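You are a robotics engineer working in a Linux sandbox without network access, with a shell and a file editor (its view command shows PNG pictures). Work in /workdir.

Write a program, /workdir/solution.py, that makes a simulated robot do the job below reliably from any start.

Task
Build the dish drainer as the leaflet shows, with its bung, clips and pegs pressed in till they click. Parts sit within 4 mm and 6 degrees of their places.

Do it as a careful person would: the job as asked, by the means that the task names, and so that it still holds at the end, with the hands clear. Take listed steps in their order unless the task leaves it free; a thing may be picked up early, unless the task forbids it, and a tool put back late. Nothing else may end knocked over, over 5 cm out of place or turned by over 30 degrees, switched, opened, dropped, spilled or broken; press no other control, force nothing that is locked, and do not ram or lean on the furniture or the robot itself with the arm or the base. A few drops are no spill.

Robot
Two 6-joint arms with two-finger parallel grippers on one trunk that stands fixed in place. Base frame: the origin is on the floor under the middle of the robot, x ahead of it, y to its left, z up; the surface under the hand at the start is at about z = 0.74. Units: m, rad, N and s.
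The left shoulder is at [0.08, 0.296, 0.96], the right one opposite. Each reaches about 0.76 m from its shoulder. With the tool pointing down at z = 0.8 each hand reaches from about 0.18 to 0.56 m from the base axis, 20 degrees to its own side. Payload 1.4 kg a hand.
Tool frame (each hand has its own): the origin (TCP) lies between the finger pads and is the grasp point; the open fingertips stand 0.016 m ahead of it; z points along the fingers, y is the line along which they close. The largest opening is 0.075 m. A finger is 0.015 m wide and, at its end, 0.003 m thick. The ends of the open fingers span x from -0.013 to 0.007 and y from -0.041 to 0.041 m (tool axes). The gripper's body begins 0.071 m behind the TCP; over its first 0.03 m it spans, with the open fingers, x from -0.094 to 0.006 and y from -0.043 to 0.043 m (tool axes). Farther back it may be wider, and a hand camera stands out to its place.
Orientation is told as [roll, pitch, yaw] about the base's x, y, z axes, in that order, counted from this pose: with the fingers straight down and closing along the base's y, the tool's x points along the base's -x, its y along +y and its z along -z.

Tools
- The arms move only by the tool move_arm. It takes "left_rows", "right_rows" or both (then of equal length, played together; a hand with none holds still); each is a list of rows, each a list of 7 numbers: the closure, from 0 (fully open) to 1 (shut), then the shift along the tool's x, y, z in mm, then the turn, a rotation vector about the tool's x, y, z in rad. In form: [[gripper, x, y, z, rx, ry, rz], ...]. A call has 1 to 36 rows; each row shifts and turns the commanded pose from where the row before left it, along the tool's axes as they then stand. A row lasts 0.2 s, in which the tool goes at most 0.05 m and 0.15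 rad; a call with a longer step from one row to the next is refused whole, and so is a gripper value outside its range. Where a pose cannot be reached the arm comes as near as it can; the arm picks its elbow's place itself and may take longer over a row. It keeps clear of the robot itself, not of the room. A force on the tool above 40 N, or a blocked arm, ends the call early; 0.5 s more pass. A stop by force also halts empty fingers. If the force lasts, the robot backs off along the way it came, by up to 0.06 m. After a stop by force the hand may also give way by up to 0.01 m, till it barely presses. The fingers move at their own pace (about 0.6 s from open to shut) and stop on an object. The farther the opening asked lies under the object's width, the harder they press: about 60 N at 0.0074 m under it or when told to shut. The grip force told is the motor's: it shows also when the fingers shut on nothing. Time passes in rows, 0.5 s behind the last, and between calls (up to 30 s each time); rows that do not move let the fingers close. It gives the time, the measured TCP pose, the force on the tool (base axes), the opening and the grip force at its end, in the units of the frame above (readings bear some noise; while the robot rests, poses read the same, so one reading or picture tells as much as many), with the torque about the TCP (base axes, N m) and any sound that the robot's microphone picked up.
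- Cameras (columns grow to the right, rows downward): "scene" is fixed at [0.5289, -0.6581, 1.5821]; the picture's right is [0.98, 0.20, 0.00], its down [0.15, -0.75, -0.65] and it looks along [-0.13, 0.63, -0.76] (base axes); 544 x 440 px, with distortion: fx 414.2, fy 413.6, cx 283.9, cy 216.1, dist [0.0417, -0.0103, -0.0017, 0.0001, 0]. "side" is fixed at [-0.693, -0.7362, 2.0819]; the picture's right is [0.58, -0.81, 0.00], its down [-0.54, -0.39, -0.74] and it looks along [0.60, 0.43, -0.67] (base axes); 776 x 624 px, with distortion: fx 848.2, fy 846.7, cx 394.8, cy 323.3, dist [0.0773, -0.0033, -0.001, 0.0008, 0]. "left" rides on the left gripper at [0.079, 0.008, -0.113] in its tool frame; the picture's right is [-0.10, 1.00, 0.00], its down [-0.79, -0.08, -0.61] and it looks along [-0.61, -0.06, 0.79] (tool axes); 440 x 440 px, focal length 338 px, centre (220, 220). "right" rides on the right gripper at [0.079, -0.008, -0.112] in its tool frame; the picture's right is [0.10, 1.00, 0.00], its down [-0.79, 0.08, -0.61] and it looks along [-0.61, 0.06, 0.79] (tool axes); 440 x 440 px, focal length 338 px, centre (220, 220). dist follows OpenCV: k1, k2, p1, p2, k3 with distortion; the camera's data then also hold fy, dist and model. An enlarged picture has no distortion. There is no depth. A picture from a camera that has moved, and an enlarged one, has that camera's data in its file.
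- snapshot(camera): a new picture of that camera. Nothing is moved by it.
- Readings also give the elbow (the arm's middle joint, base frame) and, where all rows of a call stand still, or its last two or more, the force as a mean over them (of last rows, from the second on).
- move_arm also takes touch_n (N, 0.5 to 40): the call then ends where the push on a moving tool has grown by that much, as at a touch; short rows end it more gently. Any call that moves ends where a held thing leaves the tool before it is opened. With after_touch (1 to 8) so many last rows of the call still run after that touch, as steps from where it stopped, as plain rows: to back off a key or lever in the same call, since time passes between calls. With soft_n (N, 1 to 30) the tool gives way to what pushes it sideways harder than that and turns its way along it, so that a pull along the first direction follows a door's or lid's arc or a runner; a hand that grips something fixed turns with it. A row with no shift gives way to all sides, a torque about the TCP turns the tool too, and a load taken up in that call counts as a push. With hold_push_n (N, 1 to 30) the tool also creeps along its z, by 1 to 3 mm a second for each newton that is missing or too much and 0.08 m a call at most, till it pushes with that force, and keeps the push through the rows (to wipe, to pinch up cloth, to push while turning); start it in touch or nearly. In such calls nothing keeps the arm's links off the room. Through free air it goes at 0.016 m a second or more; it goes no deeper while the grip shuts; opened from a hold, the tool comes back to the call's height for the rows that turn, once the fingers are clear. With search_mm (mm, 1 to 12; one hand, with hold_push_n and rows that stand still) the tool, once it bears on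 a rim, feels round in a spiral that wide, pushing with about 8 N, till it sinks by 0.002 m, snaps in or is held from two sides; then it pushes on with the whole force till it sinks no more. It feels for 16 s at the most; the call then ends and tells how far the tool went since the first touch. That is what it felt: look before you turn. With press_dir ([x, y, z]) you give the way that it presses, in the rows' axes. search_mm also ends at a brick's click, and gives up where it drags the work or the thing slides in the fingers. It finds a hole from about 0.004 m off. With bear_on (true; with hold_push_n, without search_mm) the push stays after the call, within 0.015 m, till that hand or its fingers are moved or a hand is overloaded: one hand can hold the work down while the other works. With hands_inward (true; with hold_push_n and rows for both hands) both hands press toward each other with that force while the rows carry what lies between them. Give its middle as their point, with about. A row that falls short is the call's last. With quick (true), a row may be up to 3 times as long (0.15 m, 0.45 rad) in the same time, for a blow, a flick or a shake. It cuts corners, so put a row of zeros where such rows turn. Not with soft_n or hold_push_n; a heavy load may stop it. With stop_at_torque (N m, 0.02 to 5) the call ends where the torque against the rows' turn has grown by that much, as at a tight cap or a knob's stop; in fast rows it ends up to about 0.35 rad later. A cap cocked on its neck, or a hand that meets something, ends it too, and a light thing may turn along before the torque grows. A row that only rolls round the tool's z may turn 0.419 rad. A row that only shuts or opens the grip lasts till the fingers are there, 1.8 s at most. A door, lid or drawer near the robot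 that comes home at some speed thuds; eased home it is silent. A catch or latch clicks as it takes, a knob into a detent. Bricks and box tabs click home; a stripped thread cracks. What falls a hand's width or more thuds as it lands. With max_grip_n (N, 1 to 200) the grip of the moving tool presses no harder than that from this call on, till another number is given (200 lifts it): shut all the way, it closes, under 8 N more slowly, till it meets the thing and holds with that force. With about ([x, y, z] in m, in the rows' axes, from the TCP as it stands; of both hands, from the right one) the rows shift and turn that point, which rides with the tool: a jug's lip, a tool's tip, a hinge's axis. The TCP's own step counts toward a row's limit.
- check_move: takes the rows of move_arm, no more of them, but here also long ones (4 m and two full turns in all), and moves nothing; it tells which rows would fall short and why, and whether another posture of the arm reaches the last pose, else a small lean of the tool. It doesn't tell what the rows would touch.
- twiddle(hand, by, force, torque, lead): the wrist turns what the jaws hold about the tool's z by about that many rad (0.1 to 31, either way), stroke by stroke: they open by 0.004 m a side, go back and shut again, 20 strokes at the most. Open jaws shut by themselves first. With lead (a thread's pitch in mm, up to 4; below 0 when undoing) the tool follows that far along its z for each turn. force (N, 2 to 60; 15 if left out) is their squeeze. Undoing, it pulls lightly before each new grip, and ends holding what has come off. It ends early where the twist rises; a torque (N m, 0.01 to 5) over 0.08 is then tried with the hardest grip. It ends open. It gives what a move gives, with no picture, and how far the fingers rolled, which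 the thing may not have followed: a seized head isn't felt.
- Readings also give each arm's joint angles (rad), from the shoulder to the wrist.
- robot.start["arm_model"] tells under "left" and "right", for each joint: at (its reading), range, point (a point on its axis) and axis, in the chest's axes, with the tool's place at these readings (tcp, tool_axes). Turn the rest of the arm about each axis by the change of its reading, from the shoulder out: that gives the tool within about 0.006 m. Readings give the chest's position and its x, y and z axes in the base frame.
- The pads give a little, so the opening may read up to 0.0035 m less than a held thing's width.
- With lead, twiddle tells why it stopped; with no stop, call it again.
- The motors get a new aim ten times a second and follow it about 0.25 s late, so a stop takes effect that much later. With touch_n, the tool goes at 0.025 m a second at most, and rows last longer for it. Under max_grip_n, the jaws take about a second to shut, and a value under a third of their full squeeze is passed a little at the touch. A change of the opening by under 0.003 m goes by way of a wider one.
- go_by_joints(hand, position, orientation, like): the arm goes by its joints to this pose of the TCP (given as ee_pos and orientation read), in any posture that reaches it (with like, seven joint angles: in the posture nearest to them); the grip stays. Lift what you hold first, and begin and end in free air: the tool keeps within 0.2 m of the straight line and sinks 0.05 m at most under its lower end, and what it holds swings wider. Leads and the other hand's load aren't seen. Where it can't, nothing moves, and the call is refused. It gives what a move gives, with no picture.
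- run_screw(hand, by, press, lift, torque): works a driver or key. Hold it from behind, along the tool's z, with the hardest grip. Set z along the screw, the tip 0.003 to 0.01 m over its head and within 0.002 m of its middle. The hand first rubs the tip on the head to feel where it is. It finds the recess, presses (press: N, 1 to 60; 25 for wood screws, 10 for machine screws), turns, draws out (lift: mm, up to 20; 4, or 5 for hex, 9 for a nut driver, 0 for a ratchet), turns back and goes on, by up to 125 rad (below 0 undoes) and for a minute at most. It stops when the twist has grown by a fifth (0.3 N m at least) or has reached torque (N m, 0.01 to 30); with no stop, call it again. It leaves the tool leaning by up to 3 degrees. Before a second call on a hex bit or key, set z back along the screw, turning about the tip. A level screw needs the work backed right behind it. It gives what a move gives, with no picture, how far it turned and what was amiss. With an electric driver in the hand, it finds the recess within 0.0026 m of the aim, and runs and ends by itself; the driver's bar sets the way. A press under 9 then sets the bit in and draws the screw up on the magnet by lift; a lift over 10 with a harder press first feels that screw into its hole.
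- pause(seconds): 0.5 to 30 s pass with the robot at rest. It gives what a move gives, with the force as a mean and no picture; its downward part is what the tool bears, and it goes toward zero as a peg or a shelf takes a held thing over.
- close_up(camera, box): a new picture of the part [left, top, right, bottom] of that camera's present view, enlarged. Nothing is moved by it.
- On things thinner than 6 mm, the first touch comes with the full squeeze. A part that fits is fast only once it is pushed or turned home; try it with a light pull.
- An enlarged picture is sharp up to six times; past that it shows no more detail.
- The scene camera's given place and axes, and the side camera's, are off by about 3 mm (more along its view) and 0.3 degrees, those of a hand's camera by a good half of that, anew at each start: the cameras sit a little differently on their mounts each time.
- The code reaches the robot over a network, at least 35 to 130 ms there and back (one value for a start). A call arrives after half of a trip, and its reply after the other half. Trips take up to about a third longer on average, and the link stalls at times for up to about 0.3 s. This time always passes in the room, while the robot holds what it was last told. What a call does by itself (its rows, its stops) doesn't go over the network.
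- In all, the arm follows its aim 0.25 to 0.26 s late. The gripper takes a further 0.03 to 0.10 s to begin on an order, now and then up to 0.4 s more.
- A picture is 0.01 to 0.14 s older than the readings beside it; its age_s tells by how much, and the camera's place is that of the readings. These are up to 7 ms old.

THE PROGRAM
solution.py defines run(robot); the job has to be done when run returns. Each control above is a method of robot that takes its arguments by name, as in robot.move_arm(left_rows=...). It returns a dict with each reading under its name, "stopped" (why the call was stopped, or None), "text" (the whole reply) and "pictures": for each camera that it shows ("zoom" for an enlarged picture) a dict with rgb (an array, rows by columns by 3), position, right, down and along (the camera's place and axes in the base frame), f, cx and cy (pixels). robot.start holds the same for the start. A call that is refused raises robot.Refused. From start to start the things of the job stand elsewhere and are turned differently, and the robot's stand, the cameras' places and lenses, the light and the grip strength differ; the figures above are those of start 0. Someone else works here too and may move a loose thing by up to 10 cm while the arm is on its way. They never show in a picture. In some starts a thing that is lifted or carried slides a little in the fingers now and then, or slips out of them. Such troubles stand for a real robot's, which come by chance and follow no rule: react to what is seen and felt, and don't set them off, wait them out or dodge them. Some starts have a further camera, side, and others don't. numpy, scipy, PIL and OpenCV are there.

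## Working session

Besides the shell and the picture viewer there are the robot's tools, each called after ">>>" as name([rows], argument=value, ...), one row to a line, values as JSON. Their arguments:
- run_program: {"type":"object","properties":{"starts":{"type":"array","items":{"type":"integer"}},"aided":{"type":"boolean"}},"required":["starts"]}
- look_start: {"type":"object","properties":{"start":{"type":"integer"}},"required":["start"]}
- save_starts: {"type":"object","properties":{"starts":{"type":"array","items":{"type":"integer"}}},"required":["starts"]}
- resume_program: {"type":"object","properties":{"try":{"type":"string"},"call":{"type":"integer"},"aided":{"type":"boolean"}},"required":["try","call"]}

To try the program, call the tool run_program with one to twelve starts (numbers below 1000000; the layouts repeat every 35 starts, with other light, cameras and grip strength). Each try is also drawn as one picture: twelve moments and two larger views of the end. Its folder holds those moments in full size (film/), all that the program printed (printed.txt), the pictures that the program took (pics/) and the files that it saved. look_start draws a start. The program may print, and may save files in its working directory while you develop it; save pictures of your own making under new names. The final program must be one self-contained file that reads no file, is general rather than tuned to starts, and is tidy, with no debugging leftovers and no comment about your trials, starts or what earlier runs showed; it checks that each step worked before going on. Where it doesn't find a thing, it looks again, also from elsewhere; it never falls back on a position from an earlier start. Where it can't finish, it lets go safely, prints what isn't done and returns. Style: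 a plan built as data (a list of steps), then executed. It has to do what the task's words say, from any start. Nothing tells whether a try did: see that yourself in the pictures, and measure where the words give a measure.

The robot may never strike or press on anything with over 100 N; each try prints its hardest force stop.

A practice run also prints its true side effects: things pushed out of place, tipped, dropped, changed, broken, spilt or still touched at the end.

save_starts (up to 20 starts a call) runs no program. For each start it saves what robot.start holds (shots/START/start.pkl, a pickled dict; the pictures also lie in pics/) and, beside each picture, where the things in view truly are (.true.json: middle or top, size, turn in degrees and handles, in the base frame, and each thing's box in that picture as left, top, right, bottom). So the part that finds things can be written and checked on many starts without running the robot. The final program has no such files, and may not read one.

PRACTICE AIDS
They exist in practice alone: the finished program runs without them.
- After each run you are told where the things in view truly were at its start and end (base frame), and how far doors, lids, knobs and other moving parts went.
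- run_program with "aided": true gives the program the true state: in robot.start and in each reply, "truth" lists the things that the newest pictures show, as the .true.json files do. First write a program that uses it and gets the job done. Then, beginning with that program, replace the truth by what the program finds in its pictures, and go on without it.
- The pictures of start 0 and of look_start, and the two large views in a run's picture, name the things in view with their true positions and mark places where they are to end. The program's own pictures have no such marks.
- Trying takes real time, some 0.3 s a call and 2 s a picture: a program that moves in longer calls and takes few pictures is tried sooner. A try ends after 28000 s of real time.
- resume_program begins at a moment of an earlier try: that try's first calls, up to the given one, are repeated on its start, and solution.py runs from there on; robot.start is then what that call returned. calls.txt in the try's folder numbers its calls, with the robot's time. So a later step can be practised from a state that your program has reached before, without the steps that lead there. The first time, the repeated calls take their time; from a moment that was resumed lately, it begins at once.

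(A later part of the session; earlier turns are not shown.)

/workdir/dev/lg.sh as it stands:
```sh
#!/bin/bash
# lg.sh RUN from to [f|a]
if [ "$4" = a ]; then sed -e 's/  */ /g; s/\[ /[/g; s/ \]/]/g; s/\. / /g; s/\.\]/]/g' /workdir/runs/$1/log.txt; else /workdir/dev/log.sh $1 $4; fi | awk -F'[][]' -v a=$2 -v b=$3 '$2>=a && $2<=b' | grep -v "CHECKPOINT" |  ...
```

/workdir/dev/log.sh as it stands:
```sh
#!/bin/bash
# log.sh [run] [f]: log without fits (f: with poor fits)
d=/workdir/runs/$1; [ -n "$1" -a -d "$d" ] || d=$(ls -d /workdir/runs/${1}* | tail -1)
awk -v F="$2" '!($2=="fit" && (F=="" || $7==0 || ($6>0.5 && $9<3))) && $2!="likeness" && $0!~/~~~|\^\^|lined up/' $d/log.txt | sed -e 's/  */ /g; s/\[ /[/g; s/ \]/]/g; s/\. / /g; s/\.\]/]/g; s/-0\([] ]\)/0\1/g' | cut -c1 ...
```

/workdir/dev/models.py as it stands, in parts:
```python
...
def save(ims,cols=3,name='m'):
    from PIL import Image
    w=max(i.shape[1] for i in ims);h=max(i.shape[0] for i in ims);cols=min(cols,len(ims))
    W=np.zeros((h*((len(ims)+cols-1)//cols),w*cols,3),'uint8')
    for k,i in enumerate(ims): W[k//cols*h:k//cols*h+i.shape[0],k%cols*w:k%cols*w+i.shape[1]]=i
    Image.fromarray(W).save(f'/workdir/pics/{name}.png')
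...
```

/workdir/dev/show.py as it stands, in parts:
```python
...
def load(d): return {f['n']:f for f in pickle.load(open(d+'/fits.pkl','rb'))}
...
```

```bash
cd /workdir; for s in 14 22; do echo "## $s"; dev/lg.sh 034_start$s 0 60 a | grep -a "holder\|likeness\|missing\|side[01]\|peg\|divider" | head -40 | cut -c1-120; done; ls shots | wc -l; cat src/d_wfind.py; grep -n "holder\|HOLDER\|BOARD" src/c_parts.py src/c_qkinds.py | cut -c1-220
```

```text
## 14
[5] likeness 0.63
[6] likeness 0.55
[7] fit 5 scene holder0 0.15 500 sur 3.0 e0.12 [-14.9 11.6 0.7] [0.2 -0.1 -17]
[8] fit 6 scene holder0 0.11 500 sur 2.6 e0.08 [-3.2 4.2 5.6] [-0.6 -0 13.9]
[9] fit 7 scene holder0 0.13 500 sur 3.0 e0.09 [-0.9 15.5 -0.1] [-0 -0 -10.5]
[10] fit 8 scene holder0 0.14 500 sur 0.9 e0.11 [12.6 -5.6 2] [0.3 -0.4 -0.4]
[16] fit 13 side holder0 0.18 500 sur 4.2 e0.14 [-5.8 21.3 1.3] [0.1 1 8]
[17] fit 14 side holder0 0.15 500 sur 1.3 e0.12 [1.8 -9 0.8] [-0.4 -0 4.2]
[18] fit 15 side holder0 0.09 500 sur 1.0 e0.06 [1.3 8.5 0.7] [0.4 0.6 15.7]
[19] fit 16 side holder0 0.09 500 sur 2.8 e0.06 [-9.6 4.8 0.1] [0.6 -0.5 1.5]
[22] likeness 0.58
[25] fit 20 scene holder0 0.12 500 sur 1.3 e0.07 [-5.6 -5 1.6] [-0.1 0.1 -1.4]
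[26] fit 21 scene holder0 0.11 500 sur 1.6 e0.11 [4.7 7 1.4] [0.2 0.1 11.6]
[27] fit 22 scene holder0 0.13 500 sur 3.3 e0.12 [-8.8 17.3 1.3] [0 0.2 -9.9]
[28] fit 23 scene holder0 0.13 500 sur 1.8 e0.06 [-8.1 -6.3 -5.1] [0.5 0.2 0.4]
[31] fit 24 scene holder0 0.13 500 sur 1.5 e0.09 [-15.3 -7.3 -2.6] [0.3 0 6.3]
[32] fit 25 scene holder0 0.13 500 sur 3.2 e0.08 [-0.7 7.7 -1.2] [-0.3 0.1 15.9]
[33] fit 26 scene holder0 0.13 500 sur 1.6 e0.13 [-2.8 17 -3.6] [0.4 0.1 5.1]
[34] fit 27 scene holder0 0.15 500 sur 2.8 e0.10 [8.5 -4.9 4.7] [-0 -0.1 0.4]
## 22
[5] likeness 0.81
[6] likeness 0.81
[7] fit 4 scene holder0 0.26 500 sur 2.6 e0.03 [-1.1 5.3 0.3] [0.2 0.5 -0.4]
[8] fit 5 scene holder0 0.51 500 sur 2.0 e0.20 [-1.3 -8.4 -0.1] [-0 0.2 -4.1]
[9] fit 6 scene holder0 0.23 500 sur 2.2 e0.15 [9.5 9.3 -1.9] [0.3 0 3.1]
[10] fit 7 scene holder0 0.24 500 sur 2.9 e0.21 [-7.8 -5.5 -1.9] [-0.5 -0.2 -1.4]
[11] likeness 0.77
[13] fit 9 side holder0 0.21 500 sur 1.6 e0.07 [0.4 -11.8 -1] [-0.2 -0.1 -0]
[14] fit 10 side holder0 0.37 500 sur 3.0 e0.06 [-21.7 3.4 2] [-0 -0.1 -3.7]
[15] fit 11 side holder0 0.11 500 sur 2.8 e0.11 [-2.9 -17.9 -4.5] [-0.3 -0.2 0.6]
[16] fit 12 side holder0 0.12 500 sur 2.3 e0.07 [-2.5 13.9 -3.7] [0.1 0 4.4]
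[19] fit 13 left holder0 0.21 500 sur 2.9 e0.26 [-10.3 -11.4 2.6] [-2.6 1.6 -5.5]
[20] fit 14 left holder0 0.80 48 sur 2.9 e0.30 [-2.6 15.3 -29.6] [4.5 -1 -5.7]
[20] likeness 0.13
[23] fit 16 scene holder0 0.13 500 sur 1.3 e0.13 [-28.8 7.1 0.1] [0 0 4.6]
[23] fit 17 scene holder0 0.14 500 sur 1.1 e0.11 [-27.9 6.1 -0] [-0 0 3.3]
[26] fit 28 side holder0 0.27 433 sur 4.4 e0.05 [-61 95.9 -0.3] [0.2 -0 14.2]
[26] fit 29 side holder0 0.27 437 sur 4.2 e0.04 [-60.7 96 -0.3] [0.2 -0 14.4]
[52] fit 40 right holder0 0.19 500 sur 1.3 e0.15 [10.8 -2.9 -5.3] [-0.3 0.7 1.5]
[53] fit 41 right holder0 0.20 500 sur 3.1 e0.18 [11.8 -5.5 -6.3] [-2.4 -0.5 0.5]
[57] fit 43 right holder0 0.24 500 sur 3.1 e0.17 [6.4 -1.3 -0.4] [-0.2 -0.3 3.6]
[58] fit 44 right holder0 0.20 500 sur 4.2 e0.09 [8.9 46.3 14.2] [2.5 -1.5 4.8]
24

# ---------------------------------------------------------------- looking for things by colour and silhouette

def colour_maps(view):
    """For each material, how well each pixel suits it (0 to 1), judged against the table's colour."""
    logs = np.log(cv2.GaussianBlur(view.image, (0, 0), 0.9) + 8)

    def features(colour):
        red, green, blue = np.moveaxis(colour, -1, 0)
        return green - (red + blue) / 2, red - blue, (red + green + blue) / 3

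    def above(value, limit, width):
        return (0.5 + 0.5 * np.tanh((value - limit) / width)).astype(np.float32)

    tint, warmth, light = features(logs)
    greenish = (tint > 0.07) & (abs(warmth - 0.1) < 0.22) & (light > 3.8)
    table = np.median(logs[greenish], 0) if greenish.mean() > 0.02 else np.median(light) + np.array([0.01, 0.07, -0.08])
    tint, warmth, light = features(logs - table)
    blue = above(-warmth, 0.4, 0.12)
    green = above(tint - 0.16 * np.maximum(warmth - 0.05, 0), -0.06, 0.025) * (1 - blue)
    green *= above(light, -1.0, 0.15)
    black = above(-light, 0.15, 0.15) * above(-warmth, -0.25, 0.08) * (1 - blue) * (1 - green)
    wood = above(warmth, 0.2, 0.07) * (1 - green)
    grey = (1 - green) * (1 - blue) * above(-warmth, -0.3, 0.08)
    return {"table": green, "blue": blue, "black": black, "wood": wood, "steel": grey,
            "brown": wood * above(-light, 0.3, 0.25), "plastic": grey * above(light, -0.7, 0.2)}


def silhouette(scene, to_pixels, size, material=None):
    """The pixels that a scene of (shape, pose) covers; `to_pixels` projects points."""
    mask = np.zeros(size[::-1], np.uint8)
    for shape, place in scene:
        for solid in (solid for solid in shape.solids if material in (None, solid.material)):
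            spots = to_pixels(apply(place, solid.corners))
            hull = cv2.convexHull(np.rint(np.clip(spots - 0.5, -2e4, 2e4) * 8).astype(np.int32))
            cv2.fillConvexPoly(mask, hull, 1, shift=3)
    return mask


class Search:
    """A picture laid flat on a level plane, in which a shape's silhouette is sought."""

    def __init__(self, view, suits, middle, half, height, step):
        """`suits` runs from -1 (not its colour) through 0 (hidden) to 1."""
        self.eye, self.height, self.step = view.place[:3, 3], height, step
        self.corner, self.size = np.array(middle[:2]) - half, np.rint(2 * np.ones(2) * half / step).astype(int)
        cells = np.stack(np.meshgrid(*map(np.arange, self.size)), -1) + 0.5
        points = np.dstack([self.corner + cells * step, np.full(self.size[::-1], height)])
        spots = (view.project(apply(inverse(view.place), points)) - 0.5).astype(np.float32)
        self.flat = cv2.remap(suits, spots[..., 0], spots[..., 1], cv2.INTER_LINEAR, borderValue=0)

    def _to_cells(self, points):
        share = (self.eye[2] - self.height) / np.maximum(self.eye[2] - points[:, 2:], 0.02)
        return (self.eye[:2] + (points[:, :2] - self.eye[:2]) * share - self.corner) / self.step

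    def best(self, shape, places, reach, rim):
        """Slide each pose by up to `reach` each way; gives the best (score, pose) of each, a perfect score being 1."""
        slide, ring = int(reach / self.step) + 1, max(2, round(rim / self.step))
        found = []
        for place in places:
            spots = self._to_cells(apply(place, shape.corners))
            low = np.floor(spots.min(0)).astype(int) - ring - 1
            size = np.ceil(spots.max(0)).astype(int) + ring + 1 - low
            if size.max() > 400:
                continue
            patch = cv2.getRectSubPix(self.flat, tuple((size + 2 * slide).tolist()), tuple(low + (size - 1) / 2))
            inside = silhouette([(shape, place)], lambda points: self._to_cells(points) - low, size)
            around = cv2.dilate(inside, np.ones((2 * ring + 1,) * 2)) - inside
            pattern = (0.6 * inside / inside.sum() - 0.4 * around / around.sum()).astype(np.float32)
            _, score, _, at = cv2.minMaxLoc(cv2.matchTemplate(patch, pattern, cv2.TM_CCORR))
            found.append((score, shifted(place, np.r_[(np.array(at) - slide) * self.step, 0])))
        return found

    def spots(self, pitch, least_area):
        """Middles of the squares that hold enough of the colour."""
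        cells = max(1, round(pitch / self.step))
        area = cv2.boxFilter((self.flat > 0.2).astype(np.float32), -1, (cells * 3 // 2,) * 2, normalize=False)
        rows, columns = np.nonzero(area[cells // 2::cells, cells // 2::cells] * self.step ** 2 > least_area)
        return self.corner + (np.c_[columns, rows] * cells + cells // 2) * self.step
src/c_parts.py:14:BOARD, CRADLE_ROD_Z = 8, 21
src/c_parts.py:15:HOLDER_SLOTS, HOLDER_PEGS, HOLDER_PEG_Y, HOLDER_DIVIDER = (65, 0), (82.5, 27.5, -27.5, -82.5), -70, (-160, -60)
src/c_parts.py:46:HOLDER = Shape([box((-199, 102), (-100, 90), (0, BOARD), "wood"),
src/c_parts.py:47:                *(w for y in HOLDER_SLOTS for w in walls((0, y), (182, 9.5), 4.7, (BOARD, 22.6), "wood")),
src/c_parts.py:48:                *(turned([(BOARD, 21.6), (21, 21.6)], "wood", (x, HOLDER_PEG_Y, 0)) for x in HOLDER_PEGS),
src/c_parts.py:49:                *walls(HOLDER_DIVIDER, (4.5, 41), 3.5, (BOARD, 23), "wood")], 5)
src/c_parts.py:50:CRADLE = Shape([box((-147.3, 147.3), (-80, 80), (0, BOARD), "wood"),
src/c_parts.py:51:                *(box((-145, 145), about(y, 10), (BOARD, 16.5), "wood") for y in (-70, 70)),
src/c_qkinds.py:78:    Kind("holder", HOLDER, "wood"),
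```

```bash
cd /workdir; python -c "
from PIL import Image
ims=[Image.open('runs/034_start%d/pics/000_%s.png'%(s,c)).convert('RGB') for s in (14,22) for c in ('scene','side')]
W=Image.new('RGB',(1400,1300)); [W.paste(im,((i%2)*600,(i//2)*650)) for i,im in enumerate(ims)]; W.save('pics/m.png'); print([i.size for i in ims])"
```

```text
[(544, 440), (776, 624), (544, 440), (776, 624)]
```

View /workdir/pics/m.png

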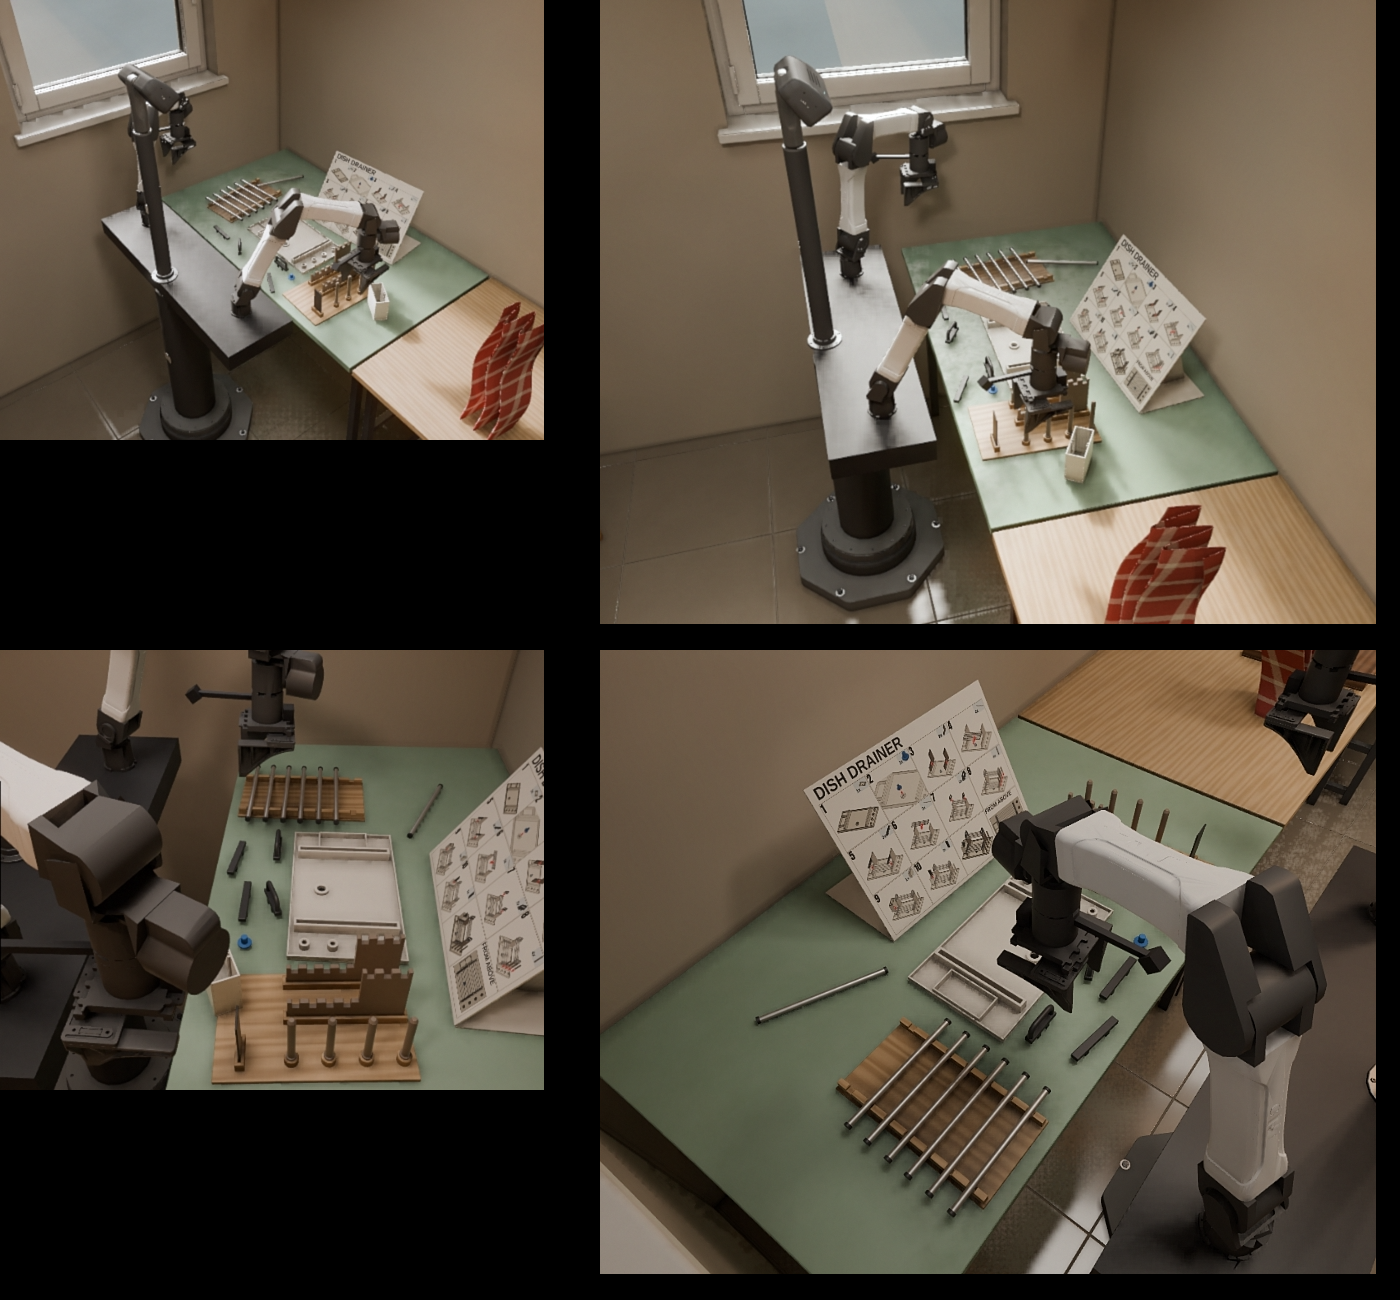

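```bash
cd /workdir; ls dev; python - <<'E'
import json,glob
for s in range(24):
    T={}
    for f in glob.glob('shots/%d/pics/*.true.json'%s):
        j=json.load(open(f)); j=j['things'] if isinstance(j,dict) else j
        for t in j: T.setdefault(t['name'],t)
    if s==0: print(list(T)); print(T[list(T)[0]])
    print(s,' '.join('%s(%.2f,%.2f,%s)'%(n.split()[-1][:6],*t.get('centre',t.get('middle',t.get('top')))[:2],t.get('turn',t.get('yaw'))) for n,t in T.items() if any(k in n for k in('tray','side','divider','holder','stand','leaflet'))))
E
cat src/c_qkinds.py | sed -n 25,108p; sed -n 1,60p src/c_parts.py
```

```text
__pycache__
base.py
build.py
cmp.py
darm.py
devrun.py
ed.py
fix.pkl
full.py
lg.sh
lib.py
log.sh
models.py
mont.py
off.py
pp.sh
refit.py
show.py
sum.sh
t_b1.py
t_cal.py
t_clear.py
t_conf.py
t_end.py
t_err.py
t_feat.py
t_find.py
t_guess.py
t_lay.py
t_map.py
t_meet.py
t_now.py
t_one.py
t_park.py
t_plan.py
t_pop.py
t_rod.py
t_route.py
t_self.py
t_self2.py
t_slip.py
t_trunk.py
t_why.py
t_x.py
tr.py
['rack side', 'rack rod', 'cutlery pot', 'pot divider', 'drain bung', 'long clip', 'handle clip']
{'name': 'rack side', 'centre': [0.535, -0.256, 0.808], 'size': [0.008, 0.18, 0.12], 'yaw': -94.0, 'tilt': 0, 'foot_top_z': [0.748, 0.868], 'box': [523, 328, 577, 405]}
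0 side(0.54,-0.26,-94.0) divide(0.37,-0.37,-94.0)
1 side(0.43,-0.20,-85.0) divide(0.28,-0.34,-85.0)
2 side(0.48,-0.20,-91.0) divide(0.32,-0.33,-91.0)
3 side(0.54,-0.21,-90.0) divide(0.38,-0.34,-90.0)
4 side(0.39,-0.12,-90.0) divide(0.23,-0.24,-90.0)
5 side(0.47,-0.19,-89.0) divide(0.32,-0.32,-89.0)
6 side(0.39,-0.21,-90.0) divide(0.23,-0.34,-90.0)
7 side(0.51,-0.13,-93.0) divide(0.34,-0.25,-93.0)
8 side(0.52,-0.27,-91.0) divide(0.36,-0.39,-91.0)
9 side(0.45,-0.15,-91.0) divide(0.29,-0.27,-91.0)
10 side(0.55,-0.33,-106.0) divide(0.36,-0.41,-106.0)
11 side(0.47,-0.12,-90.0) divide(0.31,-0.24,-90.0)
12 side(0.39,-0.27,-90.0) divide(0.23,-0.40,-90.0)
13 side(0.47,-0.25,-82.0) divide(0.33,-0.40,-82.0)
14 side(0.48,-0.26,-92.0) divide(0.32,-0.38,-92.0)
15 side(0.49,-0.25,-83.0) divide(0.35,-0.40,-83.0)
16 side(0.52,-0.27,-90.0) divide(0.36,-0.39,-90.0)
17 side(0.38,-0.34,-92.0) divide(0.22,-0.46,-92.0)
18 side(0.51,-0.10,-96.0) divide(0.34,-0.21,-96.0)
19 side(0.49,-0.17,-90.0) divide(0.33,-0.29,-90.0)
20 side(0.59,-0.23,-102.0) divide(0.41,-0.32,-102.0)
21 side(0.57,-0.19,-91.0) divide(0.41,-0.31,-91.0)
22 side(0.55,-0.19,-86.0) divide(0.40,-0.33,-86.0)
23 side(0.57,-0.26,-82.0) divide(0.43,-0.41,-82.0)

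@dataclass(eq=False)
class Kind:
    name: str
    shape: Shape
    colour: str
    count: int = 1
    twins: np.ndarray = field(default_factory=lambda: turns(Z, 360))  # the turns that leave it looking the same
    grips: list = field(default_factory=list)
    axis: np.ndarray = None  # if it is round
    sunk: float = 0.0  # how deep it sits in its seat
    slant: tuple = (0, 0)  # tilts (degrees) that dip its foot into the seat along x and y; below 0 if it hooks over it
    bite: float = 4 * MM  # how far it has to dip in till the seat guides it
    draw: float = 4.0  # the sideways force that its seat can take
    rough: list = field(default_factory=list)  # grips that only do for fetching it from an awkward place

    @property
    def standing(self):
        """The height of its origin when it stands on the table."""
        return max(0.0, -self.shape.low[2])

    @property
    def good_fit(self):
        """The share of its outline that has to show in a picture; steel mirrors what lies round it."""
        return 0.3 if self.colour == "steel" else 0.42

    @property
    def straddles(self):
        return self.name.endswith("clip")

    def slants(self):
        """The ways in which it can be drawn into its seat, each with the shift and tilt to start from."""
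        along, across = self.slant
        ways = [unit(np.array([x, y, 0])) for x in ((-1, 1) if along else (0,)) for y in (-1, 1)]
        return [(way, np.r_[-1.7 * MM * way, np.sign(way[[1, 0]]) * [-across * DEG, along * DEG], 0]) for way in ways]

    @property
    def stands(self):
        return self.name not in ("divider", "peg")

    @property
    def foot(self):
        """Two points far apart that tell whether it is in its seat."""
        half = self.shape.high * (X, Y)[self.shape.high[:2].argmax()]
        return np.array([half, -half])


TILTS = (-25, -12, 0, 10, 20, 30, 40, 50, 60)
SKEWS = (-36, -27, -18, -9, 0, 9, 18, 27, 36)
KINDS = {kind.name: kind for kind in (
    Kind("beam", BEAM, "black"),
    Kind("tray", TRAY, "plastic"),
    Kind("leaflet", LEAFLET, "plastic"),
    Kind("holder", HOLDER, "wood"),
    Kind("cradle", CRADLE, "wood", 1, turns(Z, 180)),
    Kind("side", SIDE, "brown", 2, sunk=21 * MM, slant=(1.2, 8),
         grips=grips([(30, 0, 94, 0), (42, 0, 100, 0.2), (30, 0, 75, 0.2), (0, 0, 33, 0.6), (-35, 0, 33, 3), (72, 0, 97, 2.5)],
                     Y, 8, TILTS, both_ways=True)),
    Kind("peg", PEG, "brown", 4, turns(Z, 15), axis=Z, sunk=11 * MM, slant=(8, 8),
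         grips=grips([(0, 0, 80, 0), (0, 0, 60, 0.1)], Y, 12, TILTS)),
    Kind("divider", DIVIDER, "black", 1, turns(Z, 180), sunk=81 * MM, slant=(12, 12), bite=8 * MM, draw=1.2,
         grips=grips([(0, y, z, abs(y) / 60 + (z < 90) / 3) for y in (0, -13, 13) for z in (94, 68, 48, 32)],
                     X, 3, (-60, -50, -38, *TILTS, 70)) + grips([(0, 0, 94.5, 1.5)], Y, 39, TILTS)),
    Kind("pot", POT, "plastic", 1, turns(Z, 180), sunk=14 * MM, slant=(2, 4),
         grips=grips([(0, 0, 70, 0), (25, 0, 70, 0.5), (-25, 0, 70, 0.5)], Y, 46, TILTS)
         + grips([(x, 21.5, 73, 1) for x in (-26, 26)], Y, 2.9, TILTS[:-3], both_ways=True)
         + grips([(46.5, 0, 73, 1.2)], X, 2.9, TILTS[:-3], both_ways=True),
         rough=grips([(x, 0, 76, 0) for x in (-36, 0, 36)], Y, 46, TILTS[2::2], SKEWS[2:-2:2])
         + grips([(x, 21.5, 77, 1) for x in (-30, 30)], Y, 2.9, TILTS[::2], SKEWS, True)
         + grips([(46.5, 0, 77, 1)], X, 2.9, TILTS[::2], SKEWS, True)),
    Kind("bung", BUNG, "blue", 1, turns(Z, 15), axis=Z, sunk=6 * MM, slant=(6, 6),
         grips=grips([(0, 0, 19, 0)], Y, 12, TILTS[1:4]) + grips([(0, 0, 21.5, 0.2)], Y, 12, TILTS),
         rough=grips([(0, 0, 21.5, 0)], Y, 12, TILTS, SKEWS)),
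    Kind("handle clip", HANDLE_CLIP, "black", 2, turns(Z, 180), sunk=9 * MM, slant=(0, -12),
         grips=grips([(0, 0, 18, 0), (0, 0, 20, 0.3), (12, 0, 19, 0.5), (-12, 0, 19, 0.5)], Y, 14.6, TILTS),
         rough=grips([(0, 0, 43.4, 0), (-22, 0, 42, 0.4), (22, 0, 42, 0.4), (-29, 0, 32, 0.7), (29, 0, 32, 0.7)], Y, 9.8, TILTS[::2], SKEWS)),
    Kind("long clip", LONG_CLIP, "black", 2, turns(Z, 180), sunk=9 * MM, slant=(0, -12),
         grips=grips([(0, 0, 17, 0), (0, 0, 19, 0.3), (20, 0, 18, 0.6), (-20, 0, 18, 0.6)], Y, 14.6, TILTS),
         rough=grips([(x, 0, 14, abs(x) / 80) for x in (-42, 0, 42)], Y, 14.6, TILTS[::2], SKEWS)),
    Kind("rod", ROD, "steel", 7, (turns(Z, 180)[:, None] @ turns(Y, 6)).reshape(-1, 4, 4), axis=Y, sunk=13 * MM, slant=(0, -2.5),
         grips=grips([(0, y, 1.5, (y / 40) ** 2) for y in (0, -20, 20, -40, 40)], X, 10, (-30, -15, 0, 15, 30, 45)),
         rough=grips([(0, y, z, (y / 70) ** 2 + (z - 1.5) ** 2 / 3) for y in (-99, -80, -55, 0, 55, 80, 99) for z in (1.5, 3, 4.3, 5.3)],
                     X, 10, (-30, -15, 0, 14, 26, 36, 45))),
)}

# ---------------------------------------------------------------- the kit, in mm
# Each part has its origin at the middle of its foot and lies as in the finished drainer:
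# x from the low end of the sides to the high end, y from the pegs to the pot.

FLOOR = 5
SLOT_Y, SLOT_TOP = 105, 26
SOCKET_Y, SOCKET_XS, SOCKET_TOP = -147.1, (75, 25, -25, -75), 17.7
DRAIN_X, DRAIN_TOP = -45, 10.8
POCKET_Y, POCKET_TOP = 145.1, 19.2
LOW_NOTCHES, LOW_BED, LOW_TOP = (1, -25, -51, -77), 36.6, 49.4
HIGH_NOTCHES, HIGH_BED, HIGH_TOP = (78.2, 54.2, 30.2), 107, 120
CLIP_LEG, PEG_SHANK = 9.5, 11
BOARD, CRADLE_ROD_Z = 8, 21
HOLDER_SLOTS, HOLDER_PEGS, HOLDER_PEG_Y, HOLDER_DIVIDER = (65, 0), (82.5, 27.5, -27.5, -82.5), -70, (-160, -60)


def comb(ends, notches, bed, top):
    """The teeth of a side, their corners chamfered."""
    marks = [ends[0], *(x for notch in sorted(notches) for x in about(notch, 11)), ends[1]]
    return [Solid([(x, y, z) for y in (-3.8, 3.8) for x, z in
                   ((a, bed), (b, bed), (a, top - 1.6), (b, top - 1.6),
                    (a + 1.6 * (a != ends[0]), top), (b - 1.6 * (b != ends[1]), top))], "brown")
            for a, b in zip(marks[::2], marks[1::2])]


def clip(length, leg_x):
    return [box(about(0, length), (-7.3, 7.3), (CLIP_LEG, 17.2), "black")] + \
           [box(about(x, 8.7), (side * 4.4, side * 7.3), (0, CLIP_LEG), "black") for x in (-leg_x, leg_x) for side in (-1, 1)]


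def handle():
    path = [(29, 17.2, 0)] + [(17 + 12 * np.cos(a), 31.4 + 12 * np.sin(a), a) for a in np.linspace(0, np.pi / 2, 4)]
    path += [(-x, z, np.pi - a) for x, z, a in path[::-1]]
    angles = np.arange(12)[:, None] * np.pi / 6
    rings = [(x, 0, z) + 4.9 * (np.cos(angles) * (np.cos(a), 0, np.sin(a)) + np.sin(angles) * Y) for x, z, a in path]
    return [Solid(np.vstack(pair), "black") for pair in zip(rings, rings[1:])]


TRAY = Shape([box((-105, 105), (-176.1, 176.1), (2.6, FLOOR), "plastic"),
              *walls((0, 0), (204, 346.2), 3, (FLOOR, 13.5), "plastic"),
              *(w for y in (SLOT_Y, -SLOT_Y) for w in walls((0, y), (181.2, 9.1), 4.6, (FLOOR, SLOT_TOP), "plastic")),
              *(s for x in SOCKET_XS for s in socket(x, SOCKET_Y, (FLOOR, SOCKET_TOP), 19.5, 8.6, "plastic")),
              *socket(DRAIN_X, 0, (FLOOR, DRAIN_TOP), 29.7, 16.3, "plastic"),
              *walls((0, POCKET_Y), (97.5, 47.6), 2.8, (FLOOR, POCKET_TOP), "plastic")], 4)
HOLDER = Shape([box((-199, 102), (-100, 90), (0, BOARD), "wood"),
                *(w for y in HOLDER_SLOTS for w in walls((0, y), (182, 9.5), 4.7, (BOARD, 22.6), "wood")),
                *(turned([(BOARD, 21.6), (21, 21.6)], "wood", (x, HOLDER_PEG_Y, 0)) for x in HOLDER_PEGS),
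                *walls(HOLDER_DIVIDER, (4.5, 41), 3.5, (BOARD, 23), "wood")], 5)
CRADLE = Shape([box((-147.3, 147.3), (-80, 80), (0, BOARD), "wood"),
                *(box((-145, 145), about(y, 10), (BOARD, 16.5), "wood") for y in (-70, 70)),
                *(box(np.clip(about(x, 26), -145, 145), about(y, 10), (16.5, 23.5), "wood")
                  for x in range(-140, 141, 40) for y in (-70, 70))], 5)
SIDE = Shape([box((-90, 90), (-3.8, 3.8), (0, LOW_BED), "brown"), box((18.2, 90), (-3.8, 3.8), (LOW_BED, HIGH_BED), "brown"),
              *comb((-90, 18.2), LOW_NOTCHES, LOW_BED, LOW_TOP), *comb((18.2, 90), HIGH_NOTCHES, HIGH_BED, HIGH_TOP)])
ROD = Shape([turned([(-110.5, 10), (110.5, 10)], "steel", axis=Y),
             *(turned([(end * 110.5, 13), (end * 115.5, 13)], "black", axis=Y) for end in (-1, 1))])
LONG_CLIP = Shape(clip(104, 26))
HANDLE_CLIP = Shape(clip(72, 12) + handle())
BUNG = Shape([turned([(0, 16), (6.2, 16)], "blue"), turned([(6.2, 26), (9, 26)], "blue"),
```

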